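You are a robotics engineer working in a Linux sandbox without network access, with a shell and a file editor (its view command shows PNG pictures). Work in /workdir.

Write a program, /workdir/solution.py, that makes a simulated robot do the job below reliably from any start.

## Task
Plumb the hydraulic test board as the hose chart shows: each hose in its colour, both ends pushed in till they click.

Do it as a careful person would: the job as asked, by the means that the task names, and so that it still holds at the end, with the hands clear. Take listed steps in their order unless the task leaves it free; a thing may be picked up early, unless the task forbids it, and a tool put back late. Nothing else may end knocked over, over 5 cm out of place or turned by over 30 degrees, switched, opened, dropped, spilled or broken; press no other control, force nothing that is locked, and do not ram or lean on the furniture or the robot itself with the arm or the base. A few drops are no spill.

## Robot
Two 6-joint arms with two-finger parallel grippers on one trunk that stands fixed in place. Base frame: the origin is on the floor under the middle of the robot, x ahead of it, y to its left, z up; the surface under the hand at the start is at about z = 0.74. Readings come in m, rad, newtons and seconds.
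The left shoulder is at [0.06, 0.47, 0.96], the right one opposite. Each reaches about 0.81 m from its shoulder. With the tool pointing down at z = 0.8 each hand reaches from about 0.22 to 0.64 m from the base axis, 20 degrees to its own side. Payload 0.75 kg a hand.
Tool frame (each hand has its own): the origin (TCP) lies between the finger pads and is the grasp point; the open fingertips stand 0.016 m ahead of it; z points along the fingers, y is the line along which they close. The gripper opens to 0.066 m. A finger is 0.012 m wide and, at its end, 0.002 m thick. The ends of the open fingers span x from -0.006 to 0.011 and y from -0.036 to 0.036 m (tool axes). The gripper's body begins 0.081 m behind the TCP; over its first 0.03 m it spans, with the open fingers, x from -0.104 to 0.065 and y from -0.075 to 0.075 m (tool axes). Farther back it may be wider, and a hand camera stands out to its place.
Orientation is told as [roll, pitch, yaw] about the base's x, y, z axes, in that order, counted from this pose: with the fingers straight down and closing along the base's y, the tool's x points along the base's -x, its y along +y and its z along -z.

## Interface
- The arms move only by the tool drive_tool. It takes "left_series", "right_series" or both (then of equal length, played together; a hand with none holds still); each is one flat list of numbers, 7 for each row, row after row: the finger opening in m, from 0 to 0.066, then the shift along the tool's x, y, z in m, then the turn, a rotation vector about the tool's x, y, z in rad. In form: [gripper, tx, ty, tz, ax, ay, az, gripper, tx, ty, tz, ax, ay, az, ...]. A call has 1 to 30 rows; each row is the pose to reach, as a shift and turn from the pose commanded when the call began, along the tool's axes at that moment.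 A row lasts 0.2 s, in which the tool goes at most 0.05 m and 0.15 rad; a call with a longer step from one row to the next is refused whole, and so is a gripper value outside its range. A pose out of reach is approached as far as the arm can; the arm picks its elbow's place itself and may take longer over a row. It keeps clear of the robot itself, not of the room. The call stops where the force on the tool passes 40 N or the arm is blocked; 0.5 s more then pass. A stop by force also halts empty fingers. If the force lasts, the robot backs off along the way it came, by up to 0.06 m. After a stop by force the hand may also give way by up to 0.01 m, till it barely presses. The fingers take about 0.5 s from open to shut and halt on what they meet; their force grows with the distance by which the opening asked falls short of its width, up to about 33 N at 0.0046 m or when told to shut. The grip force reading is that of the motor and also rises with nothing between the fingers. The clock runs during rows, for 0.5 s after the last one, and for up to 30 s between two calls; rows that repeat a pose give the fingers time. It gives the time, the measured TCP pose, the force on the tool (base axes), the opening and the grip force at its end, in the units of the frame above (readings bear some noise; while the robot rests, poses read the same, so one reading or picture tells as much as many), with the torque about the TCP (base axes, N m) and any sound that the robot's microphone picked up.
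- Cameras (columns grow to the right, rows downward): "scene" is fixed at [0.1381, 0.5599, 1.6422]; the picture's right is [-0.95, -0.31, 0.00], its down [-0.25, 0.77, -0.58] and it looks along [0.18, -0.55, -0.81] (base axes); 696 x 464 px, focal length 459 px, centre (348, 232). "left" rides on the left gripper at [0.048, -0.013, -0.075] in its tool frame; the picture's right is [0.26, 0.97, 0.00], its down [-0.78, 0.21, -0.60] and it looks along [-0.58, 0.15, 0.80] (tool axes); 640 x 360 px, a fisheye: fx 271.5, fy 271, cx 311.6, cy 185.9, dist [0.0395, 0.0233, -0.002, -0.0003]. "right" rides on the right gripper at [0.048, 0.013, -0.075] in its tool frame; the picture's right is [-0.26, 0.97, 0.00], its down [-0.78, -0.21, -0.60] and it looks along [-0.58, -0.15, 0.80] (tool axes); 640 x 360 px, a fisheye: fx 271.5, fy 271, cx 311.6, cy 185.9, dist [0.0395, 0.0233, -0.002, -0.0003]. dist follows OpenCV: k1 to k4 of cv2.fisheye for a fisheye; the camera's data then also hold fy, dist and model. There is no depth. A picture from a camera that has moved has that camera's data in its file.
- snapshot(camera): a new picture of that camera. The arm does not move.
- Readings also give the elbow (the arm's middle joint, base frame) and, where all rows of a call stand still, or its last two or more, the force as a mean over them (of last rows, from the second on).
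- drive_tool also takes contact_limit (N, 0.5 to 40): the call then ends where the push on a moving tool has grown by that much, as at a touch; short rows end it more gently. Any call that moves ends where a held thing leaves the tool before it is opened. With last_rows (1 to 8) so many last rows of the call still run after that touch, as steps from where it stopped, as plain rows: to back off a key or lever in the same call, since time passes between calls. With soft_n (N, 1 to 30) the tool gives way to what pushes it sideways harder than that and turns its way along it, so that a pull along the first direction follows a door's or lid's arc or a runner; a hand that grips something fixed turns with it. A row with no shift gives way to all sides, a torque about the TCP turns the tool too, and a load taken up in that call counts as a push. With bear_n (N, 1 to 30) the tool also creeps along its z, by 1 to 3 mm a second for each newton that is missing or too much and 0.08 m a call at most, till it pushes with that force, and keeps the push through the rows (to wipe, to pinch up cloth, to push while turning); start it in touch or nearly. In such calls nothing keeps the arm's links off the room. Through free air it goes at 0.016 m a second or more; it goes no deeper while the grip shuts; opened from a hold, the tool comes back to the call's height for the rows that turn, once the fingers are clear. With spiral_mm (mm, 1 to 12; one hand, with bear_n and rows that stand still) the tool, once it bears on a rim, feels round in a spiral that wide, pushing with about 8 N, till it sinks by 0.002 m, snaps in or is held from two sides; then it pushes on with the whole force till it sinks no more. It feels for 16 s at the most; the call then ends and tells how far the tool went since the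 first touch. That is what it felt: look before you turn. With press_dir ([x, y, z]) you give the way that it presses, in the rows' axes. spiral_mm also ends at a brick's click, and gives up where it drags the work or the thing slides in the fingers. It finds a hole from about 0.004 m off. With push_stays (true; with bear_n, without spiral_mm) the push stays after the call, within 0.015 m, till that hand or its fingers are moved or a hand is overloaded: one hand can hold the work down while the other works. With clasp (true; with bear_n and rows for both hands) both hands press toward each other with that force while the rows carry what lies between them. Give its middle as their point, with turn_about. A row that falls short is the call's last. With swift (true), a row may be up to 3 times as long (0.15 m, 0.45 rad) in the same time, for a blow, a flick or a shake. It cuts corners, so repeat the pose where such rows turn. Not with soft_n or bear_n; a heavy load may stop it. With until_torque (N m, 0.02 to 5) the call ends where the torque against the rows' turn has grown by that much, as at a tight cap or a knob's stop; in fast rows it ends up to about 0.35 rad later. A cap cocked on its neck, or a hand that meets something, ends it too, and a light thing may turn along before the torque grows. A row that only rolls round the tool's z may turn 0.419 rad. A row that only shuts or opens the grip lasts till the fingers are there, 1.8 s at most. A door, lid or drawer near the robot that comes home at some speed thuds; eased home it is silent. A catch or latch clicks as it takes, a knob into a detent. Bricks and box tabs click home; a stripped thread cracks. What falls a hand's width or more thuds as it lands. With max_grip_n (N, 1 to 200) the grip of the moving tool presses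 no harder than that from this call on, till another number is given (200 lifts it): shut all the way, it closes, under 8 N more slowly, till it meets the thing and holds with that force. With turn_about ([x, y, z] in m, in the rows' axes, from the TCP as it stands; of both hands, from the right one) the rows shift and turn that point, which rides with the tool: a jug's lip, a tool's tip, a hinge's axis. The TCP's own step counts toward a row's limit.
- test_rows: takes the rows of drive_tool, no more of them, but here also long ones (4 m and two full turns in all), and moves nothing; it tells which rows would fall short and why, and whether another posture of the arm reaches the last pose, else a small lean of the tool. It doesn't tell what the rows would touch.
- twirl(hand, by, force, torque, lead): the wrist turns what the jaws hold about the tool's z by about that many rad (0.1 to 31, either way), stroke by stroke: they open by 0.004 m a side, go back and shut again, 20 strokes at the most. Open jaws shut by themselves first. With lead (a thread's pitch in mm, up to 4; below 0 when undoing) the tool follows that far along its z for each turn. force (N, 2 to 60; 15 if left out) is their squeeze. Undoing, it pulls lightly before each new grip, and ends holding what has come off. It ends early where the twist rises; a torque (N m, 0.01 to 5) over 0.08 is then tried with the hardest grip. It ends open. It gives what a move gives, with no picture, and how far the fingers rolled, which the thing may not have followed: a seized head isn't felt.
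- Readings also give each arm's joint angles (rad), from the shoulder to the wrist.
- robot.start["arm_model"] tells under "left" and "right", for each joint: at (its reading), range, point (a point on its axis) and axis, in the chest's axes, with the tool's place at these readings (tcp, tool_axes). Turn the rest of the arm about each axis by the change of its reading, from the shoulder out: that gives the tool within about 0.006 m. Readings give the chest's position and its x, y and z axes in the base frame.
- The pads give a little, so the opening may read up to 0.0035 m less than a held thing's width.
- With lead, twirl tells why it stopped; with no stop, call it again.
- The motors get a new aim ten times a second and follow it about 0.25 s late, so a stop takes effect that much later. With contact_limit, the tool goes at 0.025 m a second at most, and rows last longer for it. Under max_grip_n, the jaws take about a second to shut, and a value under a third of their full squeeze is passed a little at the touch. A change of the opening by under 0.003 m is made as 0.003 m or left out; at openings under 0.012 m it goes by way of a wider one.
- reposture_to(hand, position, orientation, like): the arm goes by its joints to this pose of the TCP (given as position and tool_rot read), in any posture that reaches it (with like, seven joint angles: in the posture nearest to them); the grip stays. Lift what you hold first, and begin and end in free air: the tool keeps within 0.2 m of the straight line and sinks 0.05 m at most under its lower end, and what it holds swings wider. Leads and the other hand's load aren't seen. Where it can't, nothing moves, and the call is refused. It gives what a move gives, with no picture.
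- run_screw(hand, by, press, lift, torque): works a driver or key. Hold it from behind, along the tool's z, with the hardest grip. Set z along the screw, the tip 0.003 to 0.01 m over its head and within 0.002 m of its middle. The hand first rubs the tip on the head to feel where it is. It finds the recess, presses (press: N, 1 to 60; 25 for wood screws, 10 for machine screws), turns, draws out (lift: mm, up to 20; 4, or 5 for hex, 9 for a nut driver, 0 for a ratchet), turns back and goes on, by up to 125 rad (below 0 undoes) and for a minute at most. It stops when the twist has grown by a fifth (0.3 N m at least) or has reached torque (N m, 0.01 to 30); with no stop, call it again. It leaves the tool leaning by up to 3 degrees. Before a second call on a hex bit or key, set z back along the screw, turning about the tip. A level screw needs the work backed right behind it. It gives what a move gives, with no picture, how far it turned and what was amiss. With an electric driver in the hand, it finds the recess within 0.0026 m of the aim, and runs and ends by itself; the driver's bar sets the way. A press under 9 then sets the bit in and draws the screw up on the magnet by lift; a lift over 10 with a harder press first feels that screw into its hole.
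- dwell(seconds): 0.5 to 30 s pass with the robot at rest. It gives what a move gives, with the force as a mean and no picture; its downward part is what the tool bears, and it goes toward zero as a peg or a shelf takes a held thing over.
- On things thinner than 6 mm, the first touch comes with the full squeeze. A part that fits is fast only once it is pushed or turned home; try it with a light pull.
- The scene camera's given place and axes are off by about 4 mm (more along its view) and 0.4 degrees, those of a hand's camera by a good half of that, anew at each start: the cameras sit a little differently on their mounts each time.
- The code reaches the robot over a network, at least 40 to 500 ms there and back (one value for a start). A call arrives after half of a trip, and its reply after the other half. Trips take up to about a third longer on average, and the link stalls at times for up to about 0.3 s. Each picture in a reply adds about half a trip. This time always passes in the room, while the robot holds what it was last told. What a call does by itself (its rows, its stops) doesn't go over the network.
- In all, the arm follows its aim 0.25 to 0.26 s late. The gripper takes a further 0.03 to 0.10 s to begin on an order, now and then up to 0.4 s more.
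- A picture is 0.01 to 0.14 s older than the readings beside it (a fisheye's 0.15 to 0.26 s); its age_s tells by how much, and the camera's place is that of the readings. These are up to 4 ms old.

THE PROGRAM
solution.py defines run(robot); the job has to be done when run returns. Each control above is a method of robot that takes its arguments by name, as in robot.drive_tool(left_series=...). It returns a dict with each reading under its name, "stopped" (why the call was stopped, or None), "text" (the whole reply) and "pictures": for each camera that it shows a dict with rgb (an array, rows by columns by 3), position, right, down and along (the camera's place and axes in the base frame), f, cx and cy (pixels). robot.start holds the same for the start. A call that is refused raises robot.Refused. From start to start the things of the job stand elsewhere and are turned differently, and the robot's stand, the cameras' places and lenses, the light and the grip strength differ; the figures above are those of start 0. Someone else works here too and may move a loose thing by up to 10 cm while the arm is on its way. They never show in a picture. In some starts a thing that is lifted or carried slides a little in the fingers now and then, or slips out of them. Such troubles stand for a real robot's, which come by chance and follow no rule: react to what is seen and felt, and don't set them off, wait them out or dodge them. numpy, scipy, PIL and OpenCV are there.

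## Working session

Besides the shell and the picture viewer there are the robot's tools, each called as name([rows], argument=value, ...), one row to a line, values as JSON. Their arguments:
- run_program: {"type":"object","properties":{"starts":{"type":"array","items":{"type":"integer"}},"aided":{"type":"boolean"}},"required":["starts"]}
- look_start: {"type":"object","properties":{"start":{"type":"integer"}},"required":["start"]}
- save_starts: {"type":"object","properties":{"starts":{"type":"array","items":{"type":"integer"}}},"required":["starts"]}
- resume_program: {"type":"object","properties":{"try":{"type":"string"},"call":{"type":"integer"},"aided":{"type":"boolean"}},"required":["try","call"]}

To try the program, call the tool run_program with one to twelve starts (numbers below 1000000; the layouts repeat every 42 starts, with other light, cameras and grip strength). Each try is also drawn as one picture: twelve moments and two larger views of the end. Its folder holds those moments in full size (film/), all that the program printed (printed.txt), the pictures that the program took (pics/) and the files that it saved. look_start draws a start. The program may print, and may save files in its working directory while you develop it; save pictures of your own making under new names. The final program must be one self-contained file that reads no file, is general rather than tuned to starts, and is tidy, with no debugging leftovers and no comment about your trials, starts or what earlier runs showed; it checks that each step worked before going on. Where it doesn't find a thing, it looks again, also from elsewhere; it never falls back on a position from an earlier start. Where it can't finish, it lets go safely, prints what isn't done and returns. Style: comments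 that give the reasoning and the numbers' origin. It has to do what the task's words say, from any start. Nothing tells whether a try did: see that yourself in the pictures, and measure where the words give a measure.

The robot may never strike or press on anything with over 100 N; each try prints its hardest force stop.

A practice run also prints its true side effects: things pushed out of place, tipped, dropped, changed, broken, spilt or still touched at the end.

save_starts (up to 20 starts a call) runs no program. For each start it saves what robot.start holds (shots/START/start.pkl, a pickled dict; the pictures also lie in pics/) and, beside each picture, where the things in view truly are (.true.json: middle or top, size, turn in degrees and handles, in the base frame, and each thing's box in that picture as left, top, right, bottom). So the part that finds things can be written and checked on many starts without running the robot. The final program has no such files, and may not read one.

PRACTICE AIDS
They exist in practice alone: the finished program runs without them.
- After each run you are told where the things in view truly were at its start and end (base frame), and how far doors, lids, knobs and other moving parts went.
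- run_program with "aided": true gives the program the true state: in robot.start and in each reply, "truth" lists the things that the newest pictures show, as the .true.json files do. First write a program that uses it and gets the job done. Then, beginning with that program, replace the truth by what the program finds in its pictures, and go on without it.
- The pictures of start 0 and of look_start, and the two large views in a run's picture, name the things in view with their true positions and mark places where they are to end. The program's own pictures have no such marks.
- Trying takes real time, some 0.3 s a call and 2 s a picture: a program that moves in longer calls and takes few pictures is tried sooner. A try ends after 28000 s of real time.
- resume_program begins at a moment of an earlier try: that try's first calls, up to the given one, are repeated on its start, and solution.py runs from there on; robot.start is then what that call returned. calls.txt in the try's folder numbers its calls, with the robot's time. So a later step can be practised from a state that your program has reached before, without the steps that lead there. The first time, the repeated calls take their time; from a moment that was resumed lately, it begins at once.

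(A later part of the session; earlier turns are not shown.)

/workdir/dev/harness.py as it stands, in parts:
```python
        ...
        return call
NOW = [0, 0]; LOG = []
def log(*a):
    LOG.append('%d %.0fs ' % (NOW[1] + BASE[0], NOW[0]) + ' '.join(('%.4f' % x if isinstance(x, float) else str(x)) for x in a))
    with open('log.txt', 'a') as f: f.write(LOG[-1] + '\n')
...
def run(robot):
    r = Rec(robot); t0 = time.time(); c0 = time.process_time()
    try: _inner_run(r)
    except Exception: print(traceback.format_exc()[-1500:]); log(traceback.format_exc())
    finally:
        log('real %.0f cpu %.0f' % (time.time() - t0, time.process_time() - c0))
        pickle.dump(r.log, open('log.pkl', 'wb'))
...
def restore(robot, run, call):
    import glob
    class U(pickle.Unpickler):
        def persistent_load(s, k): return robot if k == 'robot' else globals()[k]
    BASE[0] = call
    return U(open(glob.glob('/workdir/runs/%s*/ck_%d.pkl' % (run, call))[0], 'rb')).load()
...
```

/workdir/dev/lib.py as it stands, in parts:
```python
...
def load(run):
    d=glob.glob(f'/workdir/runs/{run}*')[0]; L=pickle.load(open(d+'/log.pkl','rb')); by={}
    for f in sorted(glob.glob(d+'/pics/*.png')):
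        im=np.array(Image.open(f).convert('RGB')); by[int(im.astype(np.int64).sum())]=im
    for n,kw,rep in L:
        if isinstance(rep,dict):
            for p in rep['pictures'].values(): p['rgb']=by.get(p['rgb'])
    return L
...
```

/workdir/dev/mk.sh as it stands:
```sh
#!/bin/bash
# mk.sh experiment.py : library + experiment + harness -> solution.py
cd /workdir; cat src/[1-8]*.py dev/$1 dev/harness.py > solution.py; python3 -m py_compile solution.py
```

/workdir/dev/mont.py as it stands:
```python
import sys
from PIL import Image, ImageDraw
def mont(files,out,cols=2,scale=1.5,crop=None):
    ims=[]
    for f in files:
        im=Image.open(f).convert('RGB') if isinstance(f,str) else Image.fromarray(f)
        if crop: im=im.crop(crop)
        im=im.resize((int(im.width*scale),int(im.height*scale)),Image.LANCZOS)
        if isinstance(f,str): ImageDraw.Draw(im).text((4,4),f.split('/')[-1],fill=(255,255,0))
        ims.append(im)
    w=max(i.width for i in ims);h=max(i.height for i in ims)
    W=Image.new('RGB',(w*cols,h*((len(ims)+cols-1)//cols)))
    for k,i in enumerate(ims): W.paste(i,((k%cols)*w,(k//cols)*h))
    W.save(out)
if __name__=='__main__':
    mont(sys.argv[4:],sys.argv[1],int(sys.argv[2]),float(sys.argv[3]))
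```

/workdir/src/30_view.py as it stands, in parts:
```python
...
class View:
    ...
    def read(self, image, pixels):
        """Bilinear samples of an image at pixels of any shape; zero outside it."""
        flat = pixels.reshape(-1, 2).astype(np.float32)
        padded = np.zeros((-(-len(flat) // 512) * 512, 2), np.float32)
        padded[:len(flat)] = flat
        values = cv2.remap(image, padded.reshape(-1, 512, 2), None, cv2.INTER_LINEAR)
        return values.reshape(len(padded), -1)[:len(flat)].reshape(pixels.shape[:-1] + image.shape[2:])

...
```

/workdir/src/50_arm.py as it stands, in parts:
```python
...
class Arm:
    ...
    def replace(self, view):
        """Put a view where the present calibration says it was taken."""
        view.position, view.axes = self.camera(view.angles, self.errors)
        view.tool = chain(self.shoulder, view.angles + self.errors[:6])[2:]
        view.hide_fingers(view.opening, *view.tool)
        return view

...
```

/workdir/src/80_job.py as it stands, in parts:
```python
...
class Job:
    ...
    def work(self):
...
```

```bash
        stretched = ramp(np.nan_to_num(inverse(arm.shoulder, positions, axes)[:, 0, 4]), 0.4, 0.15)
        over_hand = ramp(np.arccos(-heading(directions) @ level(other_end - port)), 80 * DEG, 35 * DEG)
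        like = arm.posture(port, leaning(-arm.outward * 45 * DEG, FIRM_ANGLE) )
        like = inverse(arm.shoulder, self.spot(0, 0.1, 0.8), leaning(-arm.outward * 45 * DEG, FIRM_ANGLE))[0]
        return self.room.best(arm, positions, axes, 3 * stretched + 2 * over_hand, like,
                              opening=STRADDLE, finger_room=0.001)[1]

    def check_hold(self, view):
        """Follow a plug that has slid along or swung round the pinch.  Tells if it can still be pushed."""
        slide, swing = (a.ravel() for a in np.meshgrid(np.linspace(-0.012, 0.012, 49), np.arange(-30, 31, 3) * DEG))
        axes = about(1, swing) @ self.held.axis
        tips = PINCH + about(1, swing) @ (self.held.tip - PINCH) + slide[:, None] * axes
        position, tool = view.tool
        scores = plug_scores([view], self.colour, position + tips @ tool.T, axes @ tool.T, 0.26, 0.0008)
        raw = int(scores.argmax())  # dev
        scores -= 0.04 * (swing != 0)                       # a swing shows only faintly from here
        k = int(scores.argmax())
        log('  hold: slide %.1f swing %.0f score %.2f (raw %.1f %.0f) w %.4f' % (slide[k] * 1000, swing[k] / DEG, scores[k], slide[raw] * 1000, swing[raw] / DEG, self.arm.width), tell(self.arm, self.colour, self.carried()))  # dev
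        if abs(slide[k]) > 0.001 or swing[k]:
            self.held = Plug(tips[k], axes[k])
        return (self.arm.width > 0.0095 and abs(swing[k]) < 8 * DEG
                and 0.017 < (self.held.tip - PINCH) @ self.held.axis < 0.0305)

    def port_in(self, view, name):
        """Where the port is by the rings near it in this picture, trusting the calibration to 1 mm."""
        ports, port = self.board.to_base(PORT_POINTS), self.board.port(name)
        ports = ports[norm(ports - port) < 0.09]
        indices, pixels = measure_rings(view, ports, 0.006)

        def residuals(x):
            return np.r_[(view.project(ports[indices] + x) - pixels).ravel(), x / 0.001]

        shift = robust_fit(residuals, np.zeros(3), rounds=2, scale=3)
        log('  rings', len(indices), (shift * 1000).round(1))  # dev
        return port + shift

    def press(self, steps, slack):
        """Move the plug through rows of (down, load, ahead): metres down, newtons that it may meet,
        and metres the way the fingers point.  Each joint is sent ahead by what it will yield
        under the load, or the hand would veer off and tip the plug over."""
        arm = self.arm
        position, axes = arm.pose
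        down, load, ahead = np.array(steps, float).T
        goals = position + np.outer(down, DOWN) + np.outer(ahead, level(axes[:, 2]))
        give = jacobian(arm.shoulder, arm.q).T @ np.r_[DOWN, np.cross(axes @ self.held.tip, DOWN)] / STIFFNESS
        snaps = arm.sounds.count("snap")
        arm.send(arm.aims([arm.posture(goal, axes) for goal in goals]) + slack + np.outer(load, give))
        return arm.sounds.count("snap") > snaps

    def plug_in(self, name, other_end, heights):
        """Put the held plug into a port.  True once it has clicked and the fingers are off it."""
        arm = self.arm
        posture = self.port_posture(name, other_end)
        if posture is None:
            log('NO PORT POSTURE')  # dev
            return False
        toward = level(chain(arm.shoulder, posture)[3][:, 2])
        log('  port', name, 'az %.0f' % (azimuth(toward) / DEG), posture.round(2))  # dev

        def over(point, height):
            position, axes = holding(self.held, point + height * UP, DOWN, toward)
            return nearest_posture(arm.shoulder, position, axes, posture)

        def note(tag):  # dev
            d = (self.carried().tip - port) * 1000; log('  %-6s tip %.1f %.1f %.1f' % (tag, d @ toward, d @ np.cross(UP, toward), d[2]), arm.force)  # dev

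        port = self.board.port(name)
        self.room.travel(arm, over(port, 0.045), self.held, heights, pace=0.025, rest=0)
        pushes = 0
        for ahead, aside in SEARCH:
            arm.move(over(port, 0.02), pace=0.012, rest=SETTLE)
            if not self.still_held():
                return False
            view = arm.look()
            if not self.check_hold(view):
                return False
            port = self.port_in(view, name)
            arm.move(over(port + ahead * toward + aside * np.cross(UP, toward), 0.004), pace=0.008)
            note('hover')  # dev
            slack = arm.command - arm.aims([arm.q])[0]
            gap = self.carried().tip[2] - port[2]
            home = self.press([(gap, 0, 0), (gap + 0.003, 2, 0), (gap + 0.005, 5, 0), (gap + 0.005, 7, 0)], slack)
            note('probe')  # dev
            # On the rim a hard push would only tip the plug over; in the bore it sinks about 3 mm.
            if not home and port[2] - self.carried().tip[2] > 0.0018:
                left = SEAT_DEPTH - (port[2] - self.carried().tip[2])
                home = self.press([(left / 3, 10, 0), (left * 2 / 3, 16, 0), (left, 22, 0), (left, 22, 0)], slack)
                note('push')  # dev
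                if not home:
                    home = self.press([(0.002, 22, step / 1000) for step in (-1, -2, -3, -3, -1.5, 0, 1.5, 3)], slack)
                    note('rock')  # dev
                pushes += 1
            arm.relax()
            if home:
                self.room.seated[name] = self.colour
                self.let_go(-arm.pose[1][:, 2])
                return True
            self.shift(0.012 * UP, pace=0.006, rest=0, learn=False)
            if pushes == 3:
                break
        self.shift(0.02 * UP, rest=0)
        return False


# Where to try for the bore, along and across the fingers (m).  Its funnel is good for 3 mm, and
# the plug's place in the fingers is least sure along the camera's line of sight.
SEARCH = [(0, 0), (0.003, 0), (-0.003, 0), (0, 0.003), (0, -0.003), (0.006, 0), (-0.006, 0)]
EOF
python3 - <<'EOF'
p='/workdir/src/70_hand.py'; s=open(p).read()
s=s.replace("        like = arm.posture(port, leaning(-arm.outward * 45 * DEG, FIRM_ANGLE) )\n","").replace('ASLEEP','TETHERED')
open(p,'w').write(s)
p='/workdir/src/50_arm.py'; s=open(p).read()
s=s.replace('''    def grip(self, opening):''','''    def relax(self):
        """Aim at where the arm is, so that it neither presses nor pulls beyond its friction."""
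        self.way = np.zeros(6)
        self.send(self.aims([self.q]))

    def grip(self, opening):''')
open(p,'w').write(s)
EOF
cat > src/80_job.py <<'EOF'


# ------------------------------------------------------------------ the order of work
# Each hand starts in the middle of the board and works outward, so it never has to reach
# through a finished hose.  Neither reaches the far ports of the other, so hoses that lie on
# the wrong side are passed over first, while the manifold's top is still bare.

ROWS = {"left": CHART[4::-1], "right": CHART[5:]}

# Where to look when a hose isn't at its side's usual place (x, y outward in the board frame).
LOOKOUTS = [(0.08, 0.28), (0.02, 0.12), (0.2, 0.28), (0.15, 0.1), (0.03, -0.05), (0.0, 0.42), (-0.09, 0.2)]


class Job:
    def __init__(self, robot):
        self.robot, self.board = robot, Board()
        self.room = Room(self.board)
        self.hands = [Hand(Arm(robot, side), self.room) for side in ("left", "right")]

    # -------------------------------------------------------------- getting ready

    def calibrate(self):
        arms = [hand.arm for hand in self.hands]
        calibration = Calibration(arms, self.board)
        for arm in arms:
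            calibration.add(arm.view_of(self.robot.start["pictures"][arm.side]))
        for arm in arms[::-1]:
            arm.swing(arm.home)
        for hand in self.hands:
            arm, greys = hand.arm, []
            for higher in (0, 0.03, 0.06):
                for x, y, z, inward, lean, roll in CALIBRATION_POSES:
                    axes = leaning(-arm.outward * inward * DEG, lean * DEG) @ about(2, arm.outward * roll * DEG)
                    _, posture = self.room.best(arm, hand.spot(x, y, z + higher)[None], axes[None])
                    if posture is not None and arm.move(posture, rest=SETTLE):
                        view = arm.look()
                        if calibration.add(view):
                            greys += self.manifold_greys(view)
                if calibration.count(arm) >= 5:
                    break
            else:
                return False
            if greys:
                arm.gains = 1 / np.median(greys, 0)
            log(arm.side, (arm.errors * np.repeat([57.3, 57.3, 1000, 57.3], 3)).round(1), self.board.place, arm.gains.round(3))  # dev
            hand.go_home()
        log(np.array([np.sqrt((m ** 2).mean()) for m in calibration.misses(np.r_[arms[0].errors, arms[1].errors, self.board.place])]).round(2))  # dev
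        return True

    def manifold_greys(self, view):
        """The bare metal between the ports is grey, so its tint is the camera's."""
        points = self.board.to_base([(0, y, PORT_Z) for y in np.linspace(-0.114, 0.114, 7)])
        samples = view.read(view.rgb, view.project(points)).astype(float)[view.sees(points) > 0.9]
        return [rgb / rgb.mean() for rgb in samples if rgb.min() > 60 and rgb.max() < 240]

    # -------------------------------------------------------------- finding and taking

    def near_ends(self, hand, view, colour):
        """The plugs of this colour that lie toward the robot on a hand's side, innermost first."""
        def beside(points):
            x, y, _ = self.board.from_base(points).T
            return (y * hand.arm.outward > 0.18) & (x < 0.19)

        plugs = hand.plugs_in([view], colour, beside, flat=True) if view else []
        log(' near ends', colour, [show(p) for p in plugs])  # dev
        return sorted((p for p in plugs if p.score > GOOD_SCORE), key=lambda p: abs(p.middle[1] - self.board.place[1]))

    def free_ends(self, hand, colour):
        """Ends of a hose that is in no port yet: from the usual view, then from farther afield."""
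        yield from self.near_ends(hand, hand.survey(), colour)
        for x, y in LOOKOUTS:
            view = hand.view(hand.spot(x, y), DOWN, 0.22)
            plugs = hand.plugs_in([view], colour) if view else []
            log(' lookout', x, y, [show(p) for p in plugs])  # dev
            yield from (p for p in plugs if p.score > GOOD_SCORE - 0.06)

    def tethered_ends(self, hand, colour, anchor, expected):
        """The loose end of the hose in port `anchor`.  A hose leaves a plug straight for 3 cm or so,
        and what is left of it has to span the rest; that rules out other hoses of its colour."""
        port = self.board.port(anchor)
        top = port + (PLUG_LENGTH - SEAT_DEPTH + 0.03) * UP
        around_port = [port + 0.14 * heading(azimuth(expected - port) + a * DEG) for a in (0, 50, -50, 100, -100, 180)]
        for spot in [expected, *around_port]:
            view = hand.view(spot * [1, 1, 0] + 0.755 * UP, DOWN, 0.22, hand.arm.home)
            plugs = hand.plugs_in([view], colour, lambda p: norm(p - port) < HOSE_LENGTH + 0.03) if view else []
            log(' loose end?', [show(p) + tell(hand.arm, colour, p) for p in plugs])  # dev
            plugs = [p for p in plugs if p.score > GOOD_SCORE - 0.06
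                     and norm(p.at(PLUG_LENGTH + 0.03) - top) < HOSE_LENGTH - 0.05]
            yield from sorted(plugs, key=lambda p: -p.score - 0.2 * p.axis @ level(p.middle - port))

    def fetch(self, hand, colour, firm, search, known=None):
        """Take a plug.  Each failed try may have moved things, so the search then starts afresh."""
        failed = []
        for _ in range(5):
            plug = known or next((p for p in search() if sum(norm(p.middle - f) < 0.015 for f in failed) < 2), None)
            if plug is None:
                return False
            if hand.pick(colour, plug, firm):
                return True
            known = None
            failed.append(plug.middle)
        return False

    # -------------------------------------------------------------- passing over

    def hand_over(self, colour, giver, taker):
        """The giver lays one end along the manifold, and the taker draws the hose to its side."""
        log('== hand over', colour, giver.arm.side)  # dev
        if not self.fetch(giver, colour, False, lambda: self.free_ends(giver, colour)):
            giver.go_home()
            return
        middles = taker.spot(-0.005, np.linspace(-0.1, 0.1, 11), PORT_Z)
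        across = np.full(len(middles), self.board.place[2] + taker.arm.outward * np.pi / 2)
        laid = giver.lay(middles, across, 15 * np.abs(middles[:, 1] - 0.05 * taker.arm.outward))
        if giver.held:
            giver.set_down()
        giver.go_home()
        checkpoint(self)  # dev
        taker.survey()
        if self.fetch(taker, colour, False, lambda: self.ends_on_board(taker, colour), laid):
            taker.park(heights=(1.0, 1.1))
            if taker.held:
                taker.set_down()
        taker.go_home()

    def ends_on_board(self, hand, colour):
        for x, y in ((0, 0), (0, 0.1), (0, -0.1), (0.1, 0)):
            view = hand.view(hand.spot(x, y, 0.76), DOWN, 0.2)
            plugs = hand.plugs_in([view], colour, lambda p: np.abs(self.board.from_base(p)[:, 1]) < 0.18) if view else []
            log(' on board', x, y, [show(p) for p in plugs])  # dev
            yield from (p for p in plugs if p.score > GOOD_SCORE - 0.06)

    def passes(self):
        """The hoses that lie on the wrong side, as (colour, giver, taker), the last needed first."""
        spare = {}
        for hand in self.hands:
            view = hand.survey()
            for colour in COLOURS:
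                spare[hand, colour] = (len(self.near_ends(hand, view, colour))
                                       - sum(row[0] == colour for row in ROWS[hand.arm.side]))
            hand.go_home()
        passes = []
        for taker, giver in (self.hands[::-1], self.hands):
            for colour in dict.fromkeys(row[0] for row in ROWS[taker.arm.side][::-1]):
                # A hose that the giver has no use for is worth a search even if it wasn't seen.
                unused = all(row[0] != colour for row in ROWS[giver.arm.side])
                count = max(spare[giver, colour], -spare[taker, colour]) if unused else min(
                    spare[giver, colour], -spare[taker, colour])
                passes += [(colour, giver, taker)] * count
        return passes

    # -------------------------------------------------------------- plumbing

    def connect(self, hand, colour, ports):
        room, known, landing = self.room, None, None
        for _ in range(8):
            free = [name for name in ports if name not in room.seated]
            if not free:
                break
            anchor = next((name for name in ports if name in room.seated), None)
            log('== plug', colour, free[0], 'anchor', anchor)  # dev
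            if anchor:
                middles, _, cost = hand.landings(anchor, 0.19)
                landing = room.trailing[1] if room.trailing else middles[cost.argmin()]
                found = self.fetch(hand, colour, True, lambda: self.tethered_ends(hand, colour, anchor, landing), known)
            else:
                found = self.fetch(hand, colour, True, lambda: self.free_ends(hand, colour), known)
            known = None
            if not found:
                break
            if hand.firm and anchor:
                hand.plug_in(free[0], self.board.port(anchor), TETHERED)
            elif hand.firm:
                # Lifted clear and lowered again, the other end lands where it can be taken.
                middles, _, cost = hand.landings(free[0], 0.2)
                landing = middles[cost.argmin()]
                log('  landing', landing.round(3))  # dev
                if hand.dangle(landing, hand.carried().axis) and hand.plug_in(free[0], landing, (0, 0)):
                    room.trailing = free[0], landing
            if hand.held:
                known = hand.put_aside(anchor)
            checkpoint(self)  # dev
        room.trailing = None

    def work(self):
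        if not hasattr(self, 'todo'):  # dev
          if not self.calibrate():
            print("The ports could not be found.")
            return
          self.todo = self.passes()
          log([(c, g.arm.side) for c, g, t in self.todo])  # dev
          checkpoint(self)  # dev
        while self.todo:
            self.hand_over(*self.todo.pop(0))
            checkpoint(self)  # dev
        for hand in self.hands:
            for colour, *ports in ROWS[hand.arm.side]:
                self.connect(hand, colour, ports)
            hand.go_home()


def run(robot):
    job = Job(robot)
    job.work()
    print(sorted(job.room.seated))
EOF
: > dev/none.py; bash dev/mk.sh none.py; sed -i 's/^def log(\*a):/def log(*a):/' dev/harness.py; python3 - <<'EOF'
p='/workdir/dev/harness.py'; s=open(p).read()
s=s.replace("""for x in a))
def said""","""for x in a))
    with open('log.txt', 'a') as f: f.write(LOG[-1] + '\\n')
def said""")
s=s.replace("; open('log.txt', 'w').write('\\n'.join(LOG) + '\\n')","")
s=s.replace("    log('checkpoint', NOW[1] + BASE[0])\n","    log('  ck')\n")
open(p,'w').write(s)
EOF
grep -n "log.txt" dev/harness.py; bash dev/mk.sh none.py; wc -l solution.py
```

```text
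26:    with open('log.txt', 'a') as f: f.write(LOG[-1] + '\n')
1660 solution.py
```

```bash
cd /workdir; cat > dev/go.py <<'EOF'


def run(robot):
    cfg = eval(open('/workdir/dev/cfg.txt').read())
    k = int(os.getcwd().split('start')[-1])
    LIMIT[0] = cfg.get('limit', 1e9)
    if robot.start.get('t', 1) > 0.5:
        job = restore(robot, *cfg[k]); LIMIT[0] = robot.start.get('t', 0) + cfg.get('limit', 1e9)
    else:
        job = Job(robot)
    job.work()
    log('END', len(job.room.seated), sorted(job.room.seated)); print(len(job.room.seated), 'seated')
EOF
python3 - <<'EOF'
p='/workdir/dev/harness.py'; s=open(p).read()
s=s.replace("    log('  ck')\n","    log('  ck')\n    if NOW[0] > LIMIT[0]: raise Limit()\n")
s=s.replace("NOW = [0, 0]","class Limit(BaseException): pass\nLIMIT = [1e9]\nNOW = [0, 0]")
s=s.replace("    except Exception:","    except Limit: log('LIMIT')\n    except Exception:")
open(p,'w').write(s)
EOF
echo "{'limit':290}" > dev/cfg.txt; bash dev/mk.sh go.py
```

```text
(no output)
```

run_program(starts=[0,4], aided=true)

```text
start 0: the program ran to its end; ended at 307 s after 127 calls; force stops 1, the hardest at 40 N; side effects: none; picture: runs/029_start0/film.png
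truly, at the start (base frame, m): red hose middle [0.396, 0.22, 0.743]; red hose end middle [0.249, 0.219, 0.746], turned -89.0 degrees; red hose end middle [0.542, 0.225, 0.746], turned -89.0 degrees; blue hose middle [0.411, -0.287, 0.743]; blue hose end middle [0.265, -0.282, 0.746], turned -91.0 degrees; blue hose end middle [0.558, -0.289, 0.746], turned -91.0 degrees; yellow hose middle [0.399, 0.265, 0.743]; yellow hose end middle [0.253, 0.259, 0.746], turned -89.0 degrees; yellow hose end middle [0.546, 0.267, 0.746], turned -88.0 degrees; yellow hose middle [0.416, -0.337, 0.743]; yellow hose end middle [0.27, -0.341, 0.746], turned -89.0 degrees; yellow hose end middle [0.562, -0.337, 0.746], turned -89.0 degrees; green hose middle [0.461, 0.29, 0.743]; green hose end middle [0.315, 0.306, 0.746], turned -96.0 degrees; green hose end middle [0.606, 0.278, 0.746], turned -96.0 degrees; green hose middle [0.379, -0.196, 0.743]
truly, at the end (base frame, m): red hose middle [0.396, 0.211, 0.743]; red hose end middle [0.251, 0.219, 0.746], turned -101.0 degrees; red hose end middle [0.541, 0.225, 0.746], turned -86.0 degrees; blue hose middle [0.486, 0.384, 0.743]; blue hose end middle [0.365, 0.373, 0.746], turned -58.0 degrees; blue hose end middle [0.516, 0.293, 0.746], turned 142.0 degrees; yellow hose middle [0.324, -0.106, 0.774]; yellow hose end middle [0.295, 0.036, 0.786], turned -173.0 degrees; yellow hose end middle [0.363, -0.244, 0.748], turned -153.0 degrees; green hose middle [0.378, -0.187, 0.743]; green hose end middle [0.233, -0.198, 0.746], turned -76.0 degrees; green hose end middle [0.523, -0.201, 0.746], turned -99.0 degrees; white hose middle [0.459, -0.255, 0.745]; white hose end middle [0.317, -0.259, 0.746], turned -100.0 degrees;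 white hose end middle [0.576, -0.187, 0.747], turned -26.0 degrees; white hose middle [0.44, -0.229, 0.743]

start 4: the program ran to its end; ended at 315 s after 144 calls; force stops 0; side effects: none; picture: runs/029_start4/film.png
truly, at the start (base frame, m): red hose middle [0.54, 0.279, 0.744]; red hose end middle [0.396, 0.275, 0.746], turned -95.0 degrees; red hose end middle [0.677, 0.324, 0.746], turned -108.0 degrees; blue hose middle [0.533, -0.204, 0.743]; blue hose end middle [0.39, -0.234, 0.746], turned -77.0 degrees; blue hose end middle [0.677, -0.177, 0.746], turned -82.0 degrees; yellow hose middle [0.435, 0.275, 0.745]; yellow hose end middle [0.289, 0.282, 0.746], turned -91.0 degrees; yellow hose end middle [0.579, 0.252, 0.746], turned -99.0 degrees; yellow hose middle [0.49, -0.255, 0.743]; yellow hose end middle [0.346, -0.279, 0.746], turned -81.0 degrees; yellow hose end middle [0.635, -0.233, 0.746], turned -81.0 degrees; green hose middle [0.589, 0.355, 0.743]; green hose end middle [0.443, 0.364, 0.746], turned -93.0 degrees; green hose end middle [0.735, 0.349, 0.746], turned -93.0 degrees; green hose middle [0.43, -0.185, 0.743]
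truly, at the end (base frame, m): red hose middle [0.54, 0.278, 0.745]; red hose end middle [0.677, 0.324, 0.746], turned -108.0 degrees; blue hose middle [0.541, 0.454, 0.743]; blue hose end middle [0.414, 0.424, 0.746], turned -55.0 degrees; yellow hose end middle [0.289, 0.282, 0.746], turned -91.0 degrees; yellow hose end middle [0.579, 0.253, 0.746], turned -104.0 degrees; yellow hose middle [0.363, -0.115, 0.769]; yellow hose end middle [0.344, 0.023, 0.786], turned 175.0 degrees; yellow hose end middle [0.439, -0.229, 0.746], turned -128.0 degrees; green hose middle [0.59, 0.362, 0.743]; green hose end middle [0.735, 0.349, 0.746], turned -100.0 degrees; green hose middle [0.431, -0.186, 0.743]; green hose end middle [0.291, -0.228, 0.746], turned -75.0 degrees; green hose end middle [0.569, -0.137, 0.746], turned -71.0 degrees; white hose middle [0.496, -0.281, 0.743]; white hose end middle [0.394, -0.314, 0.746], turned -15.0 degrees
```

```bash
cd /workdir; for d in $(ls -d runs/* | tail -2); do echo $d; cut -c1-260 $d/log.txt; done
```

```text
runs/029_start0
14 40s left [-1.5  0.3  0.2  5.9 -0.   0.1 -0.8  2.2 -0.1 -0.3 -0.  -0. ] [0.2994 0.0206 0.0028] [1.011 1.005 0.986]
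27 78s right [ 0.8  0.6 -1.2 -1.4  2.3  4.6  2.9  1.3  0.5  0.1 -0.3  0. ] [ 0.2953  0.0155 -0.0013] [0.975 1.007 1.019]
28 82s [0.43 0.4  0.7  0.59 0.58 0.62 0.6  0.81 0.71 0.47 0.33 0.38 0.6  0.49]
30 85s  near ends blue []
30 85s  near ends green ['mid [0.3131 0.3074 0.7464] az 174 dip 1 s 0.71']
30 85s  near ends red ['mid [0.247  0.2216 0.7464] az -179 dip -0 s 0.69']
30 85s  near ends white ['mid [0.2788 0.3644 0.7465] az 174 dip 1 s 0.70']
30 85s  near ends yellow ['mid [0.2515 0.262  0.7468] az -179 dip 1 s 0.67']
33 91s  near ends blue ['mid [ 0.2613 -0.2808  0.7454] az 179 dip -1 s 0.74']
33 91s  near ends green ['mid [ 0.2288 -0.1974  0.7457] az -179 dip -1 s 0.72']
33 91s  near ends red []
33 91s  near ends white ['mid [ 0.2916 -0.2465  0.7469] az -176 dip 1 s 0.76']
33 91s  near ends yellow ['mid [ 0.267  -0.3397  0.7464] az -178 dip 0 s 0.69', 'mid [ 0.4371 -0.3346  0.746 ] az -9 dip 1 s 0.58']
34 94s [('white', 'left'), ('blue', 'right'), ('yellow', 'right'), ('yellow', 'right')]
34 94s   ck
34 94s == hand over white left
36 97s  near ends white ['mid [0.2789 0.3646 0.7463] az 173 dip 1 s 0.72']
40 106s   close look mid [0.2797 0.3656 0.7425] az 173 dip 0 s 0.76 
42 111s   above mid [0.2798 0.3653 0.7428] az 174 dip 1 s 0.76 now 0.78 LOOSE [24. 90.  0.  0.  4.] 0.0240 [-0.44  0.28  2.5   0.    0.37 -0.32]
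45 116s STOPPED left joints allow a turn about the tool's z of: [3.316, -2.618] | stops so far: 1, the hardest at 40 N | stopped in row 1 (left hand): the force on the tool passed its limit at 40 N (the readings are 
46 118s   picked mid [0.2799 0.3652 0.743 ] az 174 dip 1 s 0.78  miss [-0.7 -0.2 -2.3] theta 89.3 back 24.1 n 2.1 y -0.4 w 0.0121
48 124s   dangle mid [0.2937 0.0641 0.9629] az -89 dip 0 s 1.00 [-1.05  0.36  1.36 -0.01  1.41 -2.61]
52 132s   laid mid [ 0.2902 -0.0444  0.7861] az -90 dip 0 s 1.00 [-1.14  0.9   1.01 -0.01  1.22 -2.71]
53 137s   ck
60 156s   close look mid [ 0.2931 -0.0484  0.7858] az -102 dip 1 s 0.61 
62 162s   above mid [ 0.2932 -0.0483  0.7855] az -101 dip 4 s 0.61 now 0.62 LOOSE [24. 90.  0.  0.  4.] 0.0240 [ 1.07  0.66  1.49  0.01  0.97 -0.29]
65 167s   picked mid [ 0.2932 -0.0482  0.7854] az -102 dip 5 s 0.61  miss [ 1.3  0.2 -2.1] theta 89.3 back 23.2 n 2.2 y -1.0 w 0.0121
67 175s   dangle mid [ 0.4732 -0.2658  0.9553] az 180 dip 0 s 1.00 [0.45 0.4  1.33 0.01 1.43 0.45]
71 182s   laid mid [ 0.365  -0.2645  0.7461] az 180 dip -0 s 1.00 [0.58 0.49 2.01 0.01 0.66 0.57]
72 185s   ck
72 185s == hand over blue right
74 188s  near ends blue ['mid [ 0.2614 -0.2808  0.745 ] az 180 dip 0 s 0.75']
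78 197s   close look mid [ 0.2615 -0.2808  0.747 ] az 179 dip -1 s 0.65 [true [ 3.5 -1.2 -1. ] dip 0]
80 200s   above mid [ 0.2613 -0.2806  0.7456] az 178 dip -1 s 0.71 now 0.80 LOOSE [24. 52.  0.  0.  2.] 0.0240 [0.5  0.64 1.93 0.34 1.2  0.29]
83 205s   picked mid [ 0.2612 -0.2807  0.7455] az 178 dip -1 s 0.73 [true [ 3.8 -1.3  0.5] dip 0] miss [-0.1 -0.7 -0.7] theta 52.7 back 22.9 n 1.1 y -0.4 w 0.0121
85 212s   dangle mid [ 0.2896 -0.0678  0.958 ] az 90 dip 20 s 1.00 [0.97 0.19 1.64 0.19 1.07 2.47]
89 219s   laid mid [0.2904 0.0556 0.7861] az 90 dip -0 s 1.00 [1.04 0.67 1.65 0.92 0.4  1.82]
90 224s   ck
97 240s   close look mid [0.2904 0.0569 0.7851] az 90 dip 1 s 0.61 [true [ 4.6 -2.9  0.9] dip 2]
99 245s   above mid [0.2896 0.0566 0.7854] az 90 dip 0 s 0.52 now 0.62 LOOSE [24. 90.  0.  0.  4.] 0.0240 [-1.06  0.64  1.53 -0.01  0.96  0.52]
102 251s   picked mid [0.2895 0.0561 0.7856] az 91 dip 4 s 0.59 [true [ 5.5 -2.1  0.4] dip 2] miss [-1.5 -0.  -3. ] theta 87.1 back 22.7 n 1.8 y -1.3 w 0.0121
104 258s   dangle mid [0.4719 0.3765 0.9558] az 180 dip 0 s 1.00 [-0.22  0.3   1.48 -0.01  1.41 -0.21]
108 266s   laid mid [0.3658 0.3755 0.7461] az 180 dip -0 s 1.00 [-0.29  0.41  2.17 -0.03  0.62 -0.26]
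109 269s   ck
109 269s == hand over yellow right
111 272s  near ends yellow ['mid [ 0.2668 -0.3397  0.7465] az -178 dip 1 s 0.68', 'mid [ 0.4274 -0.335   0.745 ] az -174 dip -2 s 0.51']
115 279s   close look mid [ 0.2671 -0.3394  0.7469] az -179 dip -1 s 0.72 [true [ 2.9 -1.6 -0.9] dip 0]
117 283s   above mid [ 0.2671 -0.3395  0.747 ] az -179 dip -0 s 0.76 now 0.80 LOOSE [24. 90.  0.  0.  4.] 0.0240 [0.54 0.27 2.48 0.02 0.41 0.51]
120 288s   picked mid [ 0.2671 -0.3395  0.7472] az -179 dip -0 s 0.77 [true [ 2.9 -1.5 -1.2] dip 0] miss [ 0.1 -0.5 -1.7] theta 90.1 back 23.5 n 2.2 y -0.2 w 0.0121
122 295s   dangle mid [ 0.2916 -0.0723  0.9494] az 90 dip 1 s 1.00 [ 1.04  0.35  1.4  -0.    1.39  2.61]
126 302s   laid mid [0.2903 0.0356 0.7861] az 90 dip -0 s 1.00 [ 1.14  0.88  1.05 -0.    1.21  2.71]
127 307s   ck
127 307s LIMIT
127 307s real 577 cpu 10
runs/029_start4
14 37s left [-0.1 -0.2  0.2  2.8  1.9  4.   4.1  1.  -5.1 -0.  -0.3  0. ] [0.3482 0.0702 0.0125] [1.006 1.006 0.988]
27 72s right [ 0.2 -0.3 -0.4  0.7  1.5  2.9 -0.4 -0.1  0.8 -0.4 -0.1  0. ] [0.3444 0.067  0.004 ] [0.975 1.004 1.022]
28 75s [0.24 0.24 0.34 0.42 0.36 0.23 0.49 0.53 0.47 0.59 0.49 0.52]
30 77s  near ends blue []
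30 77s  near ends green ['mid [0.4372 0.3668 0.7463] az 178 dip 2 s 0.70']
30 77s  near ends red ['mid [0.5234 0.2662 0.7455] az -155 dip -1 s 0.45']
30 77s  near ends white ['mid [0.3254 0.4159 0.746 ] az -179 dip -1 s 0.73']
30 77s  near ends yellow ['mid [0.2842 0.2846 0.747 ] az 180 dip 0 s 0.73', 'mid [0.3317 0.2806 0.746 ] az -5 dip -1 s 0.28']
33 83s  near ends blue ['mid [ 0.3869 -0.2307  0.7456] az -166 dip 2 s 0.75']
33 83s  near ends green ['mid [ 0.2871 -0.2255  0.7457] az -164 dip -0 s 0.79']
33 83s  near ends red []
33 83s  near ends white ['mid [ 0.311  -0.1863  0.7464] az 178 dip 0 s 0.78']
33 83s  near ends yellow ['mid [ 0.3433 -0.2759  0.7463] az -171 dip 0 s 0.74', 'mid [ 0.5186 -0.2386  0.746 ] az 169 dip 0 s 0.34']
34 86s [('white', 'left'), ('red', 'right'), ('blue', 'right'), ('yellow', 'right')]
34 86s   ck
34 86s == hand over white left
36 88s  near ends white ['mid [0.3254 0.416  0.7458] az -179 dip -1 s 0.73']
40 98s   close look mid [0.326  0.4161 0.7464] az -179 dip 2 s 0.77 
42 102s   above mid [0.326  0.4162 0.7462] az -179 dip 4 s 0.82 now 0.83 LOOSE [24. 90.  0.  0.  4.] 0.0240 [-0.2   0.3   2.42  0.02  0.39 -0.24]
45 106s   picked mid [0.326  0.4163 0.7462] az -180 dip 3 s 0.83  miss [-0.3  0.2 -0.4] theta 90.4 back 23.6 n 3.0 y 0.3 w 0.0122
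47 112s   dangle mid [0.3375 0.077  0.9936] az -90 dip 0 s 1.00 [-0.95  0.43  1.14  0.    1.57 -2.53]
51 119s   laid mid [ 0.3398 -0.0331  0.7861] az -90 dip 0 s 1.00 [-1.06  0.98  0.86  0.    1.31 -2.64]
52 124s   ck
60 144s   close look mid [ 0.3377 -0.0334  0.7863] az -90 dip 2 s 0.59 
62 150s   above mid [ 0.338  -0.0335  0.7859] az -90 dip 2 s 0.60 now 0.61 LOOSE [24. 90.  0.  0.  4.] 0.0240 [ 1.    0.77  1.29  0.02  1.07 -0.58]
65 154s   picked mid [ 0.3382 -0.0333  0.7857] az -89 dip 4 s 0.59 [true [ 4.8 -2.7  0.3] dip 0] miss [ 0.1 -0.6 -0.5] theta 87.9 back 24.1 n 3.8 y -0.0 w 0.0122
67 161s   dangle mid [ 0.5245 -0.2946  0.9547] az -180 dip -0 s 1.00 [0.36 0.56 1.07 0.01 1.55 0.35]
71 168s   laid mid [ 0.4159 -0.2928  0.7461] az -180 dip -0 s 1.00 [0.45 0.57 1.85 0.02 0.76 0.43]
72 171s   ck
72 171s == hand over red right
74 174s  near ends red []
76 176s  lookout 0.0800 0.2800 []
78 180s  lookout 0.0200 0.1200 []
80 183s  lookout 0.2000 0.2800 []
82 186s  lookout 0.1500 0.1000 []
84 189s  lookout 0.0300 -0.0500 []
86 193s  lookout 0.0000 0.4200 []
88 196s  lookout -0.0900 0.2000 []
89 201s   ck
89 201s == hand over blue right
91 204s  near ends blue ['mid [ 0.3886 -0.2305  0.7461] az -174 dip 3 s 0.76']
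95 212s   close look mid [ 0.3877 -0.2303  0.7455] az -176 dip 2 s 0.67 [true [ 4.3 -2.7  0.5] dip 0]
97 215s   above mid [ 0.3882 -0.2312  0.7481] az -175 dip 2 s 0.67 now 0.67 LOOSE [24. 90.  0.  0.  4.] 0.0240 [ 0.64  0.55  1.88 -0.04  0.67  0.59]
100 219s   picked mid [ 0.3882 -0.2312  0.748 ] az -175 dip 2 s 0.67 [true [ 3.8 -1.8 -2. ] dip 0] miss [-0.4  0.4 -1. ] theta 90.3 back 24.1 n 2.9 y 0.5 w 0.0122
102 225s   dangle mid [ 0.3395 -0.0818  0.9539] az 90 dip 0 s 1.00 [ 0.94  0.42  1.29 -0.    1.43  2.51]
106 232s   laid mid [0.3396 0.0269 0.7861] az 90 dip -0 s 1.00 [ 1.05  0.95  0.92 -0.    1.28  2.62]
107 236s   ck
114 252s   close look mid [0.3384 0.0281 0.7856] az 86 dip 2 s 0.60 [true [ 5.6 -3.1  0.4] dip 0]
116 258s   above mid [0.3388 0.0283 0.7856] az 86 dip -0 s 0.58 now 0.67 LOOSE [24. 90.  0.  0.  4.] 0.0240 [-1.01  0.78  1.26 -0.02  1.08  0.64]
119 262s   picked mid [0.3389 0.0284 0.7854] az 87 dip -1 s 0.59 [true [ 5.1 -3.4  0.6] dip 0] miss [ 0.3 -1.5 -0.1] theta 90.2 back 22.2 n 3.3 y 0.8 w 0.0122
121 270s   dangle mid [0.5221 0.4291 0.9558] az -180 dip 1 s 1.00 [-0.09  0.39  1.34  0.    1.4  -0.09]
125 277s   laid mid [0.413  0.4272 0.7461] az -180 dip -0 s 1.00 [-0.12  0.46  2.07  0.    0.61 -0.12]
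126 279s   ck
126 279s == hand over yellow right
128 282s  near ends yellow ['mid [ 0.3434 -0.2757  0.7465] az -171 dip 1 s 0.75', 'mid [ 0.5187 -0.2385  0.7461] az 169 dip 0 s 0.33']
132 290s   close look mid [ 0.3428 -0.2765  0.7461] az -171 dip 1 s 0.76 [true [ 3.2 -2.5 -0.1] dip 0]
134 293s   above mid [ 0.3433 -0.2766  0.7468] az -171 dip -0 s 0.77 now 0.79 LOOSE [24. 90.  0.  0.  4.] 0.0240 [ 0.6   0.43  2.13 -0.02  0.56  0.46]
137 298s   picked mid [ 0.3433 -0.2768  0.747 ] az -171 dip 0 s 0.78 [true [ 2.7 -2.2 -1. ] dip 0] miss [-1.1  0.3 -2.6] theta 90.1 back 24.9 n 2.2 y 0.2 w 0.0122
139 304s   dangle mid [ 0.3397 -0.0822  0.9535] az 90 dip 1 s 1.00 [ 0.94  0.42  1.3  -0.    1.43  2.51]
143 310s   laid mid [0.3396 0.0269 0.7861] az 90 dip -0 s 1.00 [ 1.05  0.94  0.93 -0.    1.27  2.62]
144 315s   ck
144 315s LIMIT
144 315s real 612 cpu 11
```

View /workdir/runs/029_start0/film.png

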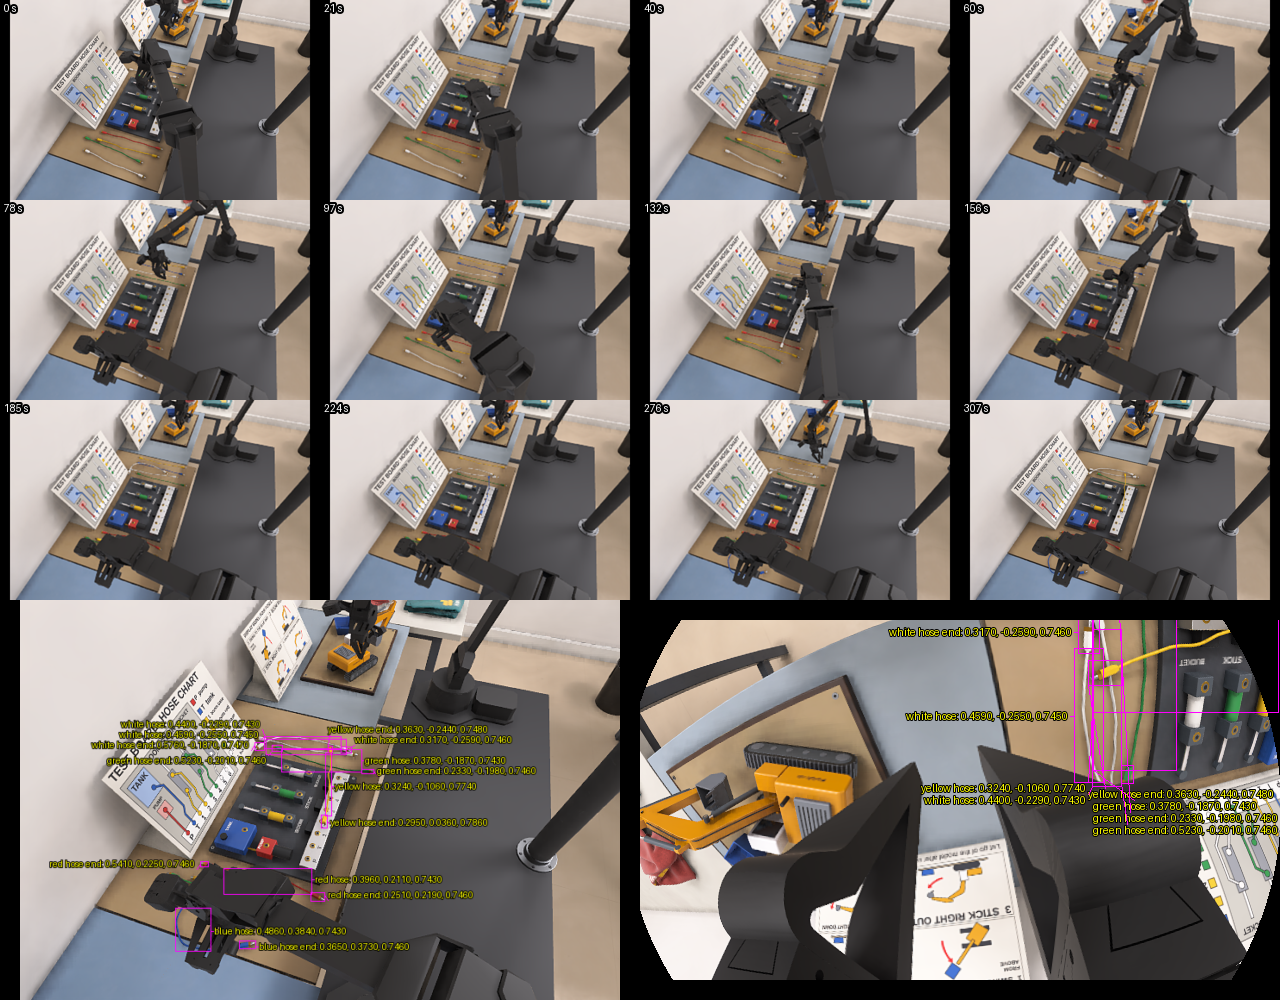

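```bash
cd /workdir; cat > dev/pics.py <<'EOF'
# pics.py run out cols scale call call ... : pictures of these calls (numbers as in log.txt)
import sys; sys.path.insert(0,'/workdir/dev')
from lib import *
L=load(sys.argv[1]); d=glob.glob(f'/workdir/runs/{sys.argv[1]}*')[0]
base=int(open(d+'/log.txt').readline().split()[0]) if L[0][2].get('t',0)>0.5 else 0
if os.path.exists(d+'/base.txt'): base=int(open(d+'/base.txt').read())
ims=[]
for a in sys.argv[5:]:
    ks=range(int(a.split('-')[0]),int(a.split('-')[-1])+1)
    for k in ks:
        n,kw,rep=L[k-base]
        if isinstance(rep,dict):
            for s,p in rep['pictures'].items():
                if p['rgb'] is not None: ims.append(cv2.putText(p['rgb'].copy(),'%d %s'%(k,s),(2,16),0,0.6,(255,255,0),2))
mont(ims,sys.argv[2],int(sys.argv[3]),float(sys.argv[4]))
EOF
sed -i "s/    BASE\[0\] = call/    BASE[0] = call; open('base.txt', 'w').write(str(call))/" dev/harness.py
python3 dev/pics.py 029_start0 v/a.png 2 1 30 33 38-40 55-60 74 92 111
```

```text
(no output)
```

View /workdir/v/a.png

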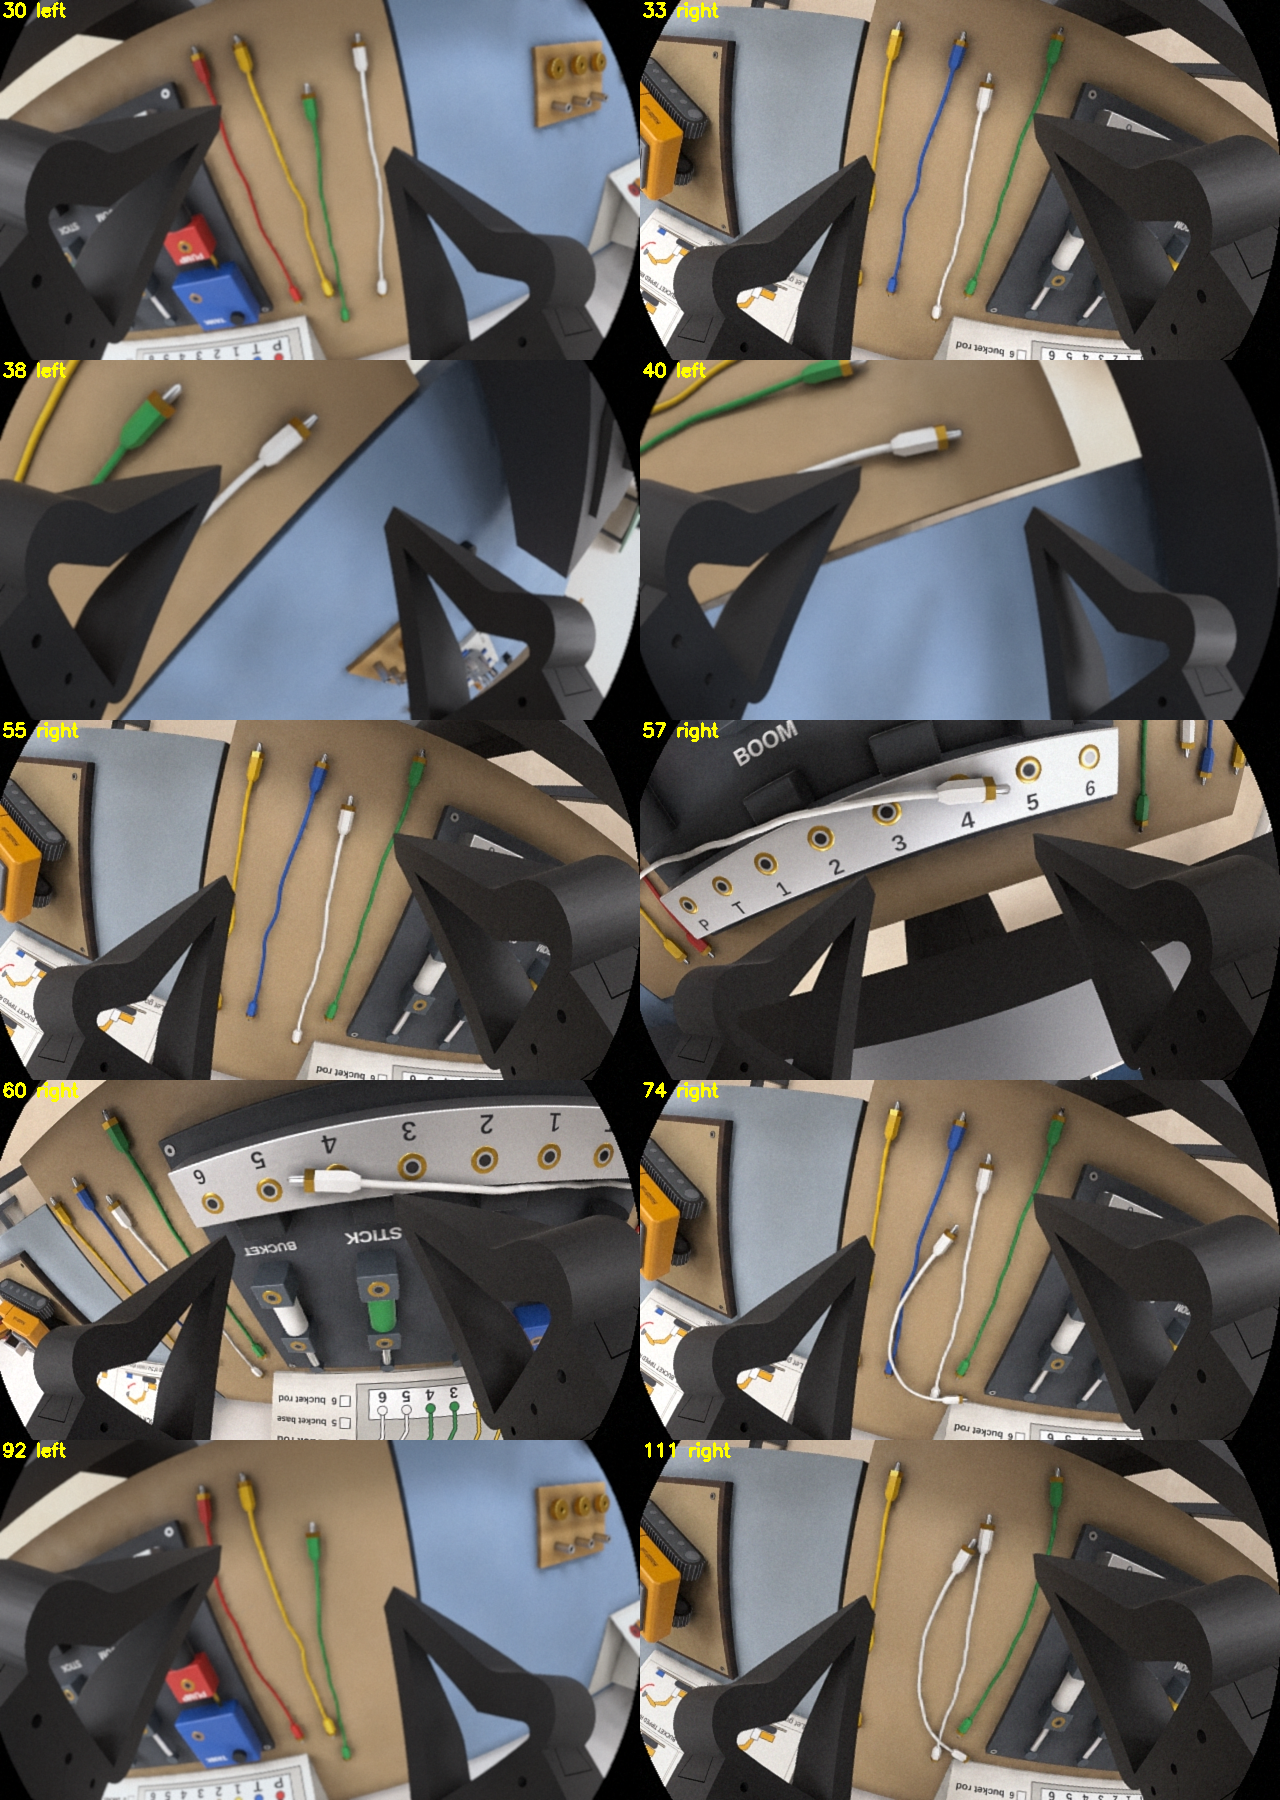

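```bash
cd /workdir; python3 dev/pics.py 029_start4 v/a.png 2 1 30 33 54 74 91 109 128 95 97
```

```text
(no output)
```

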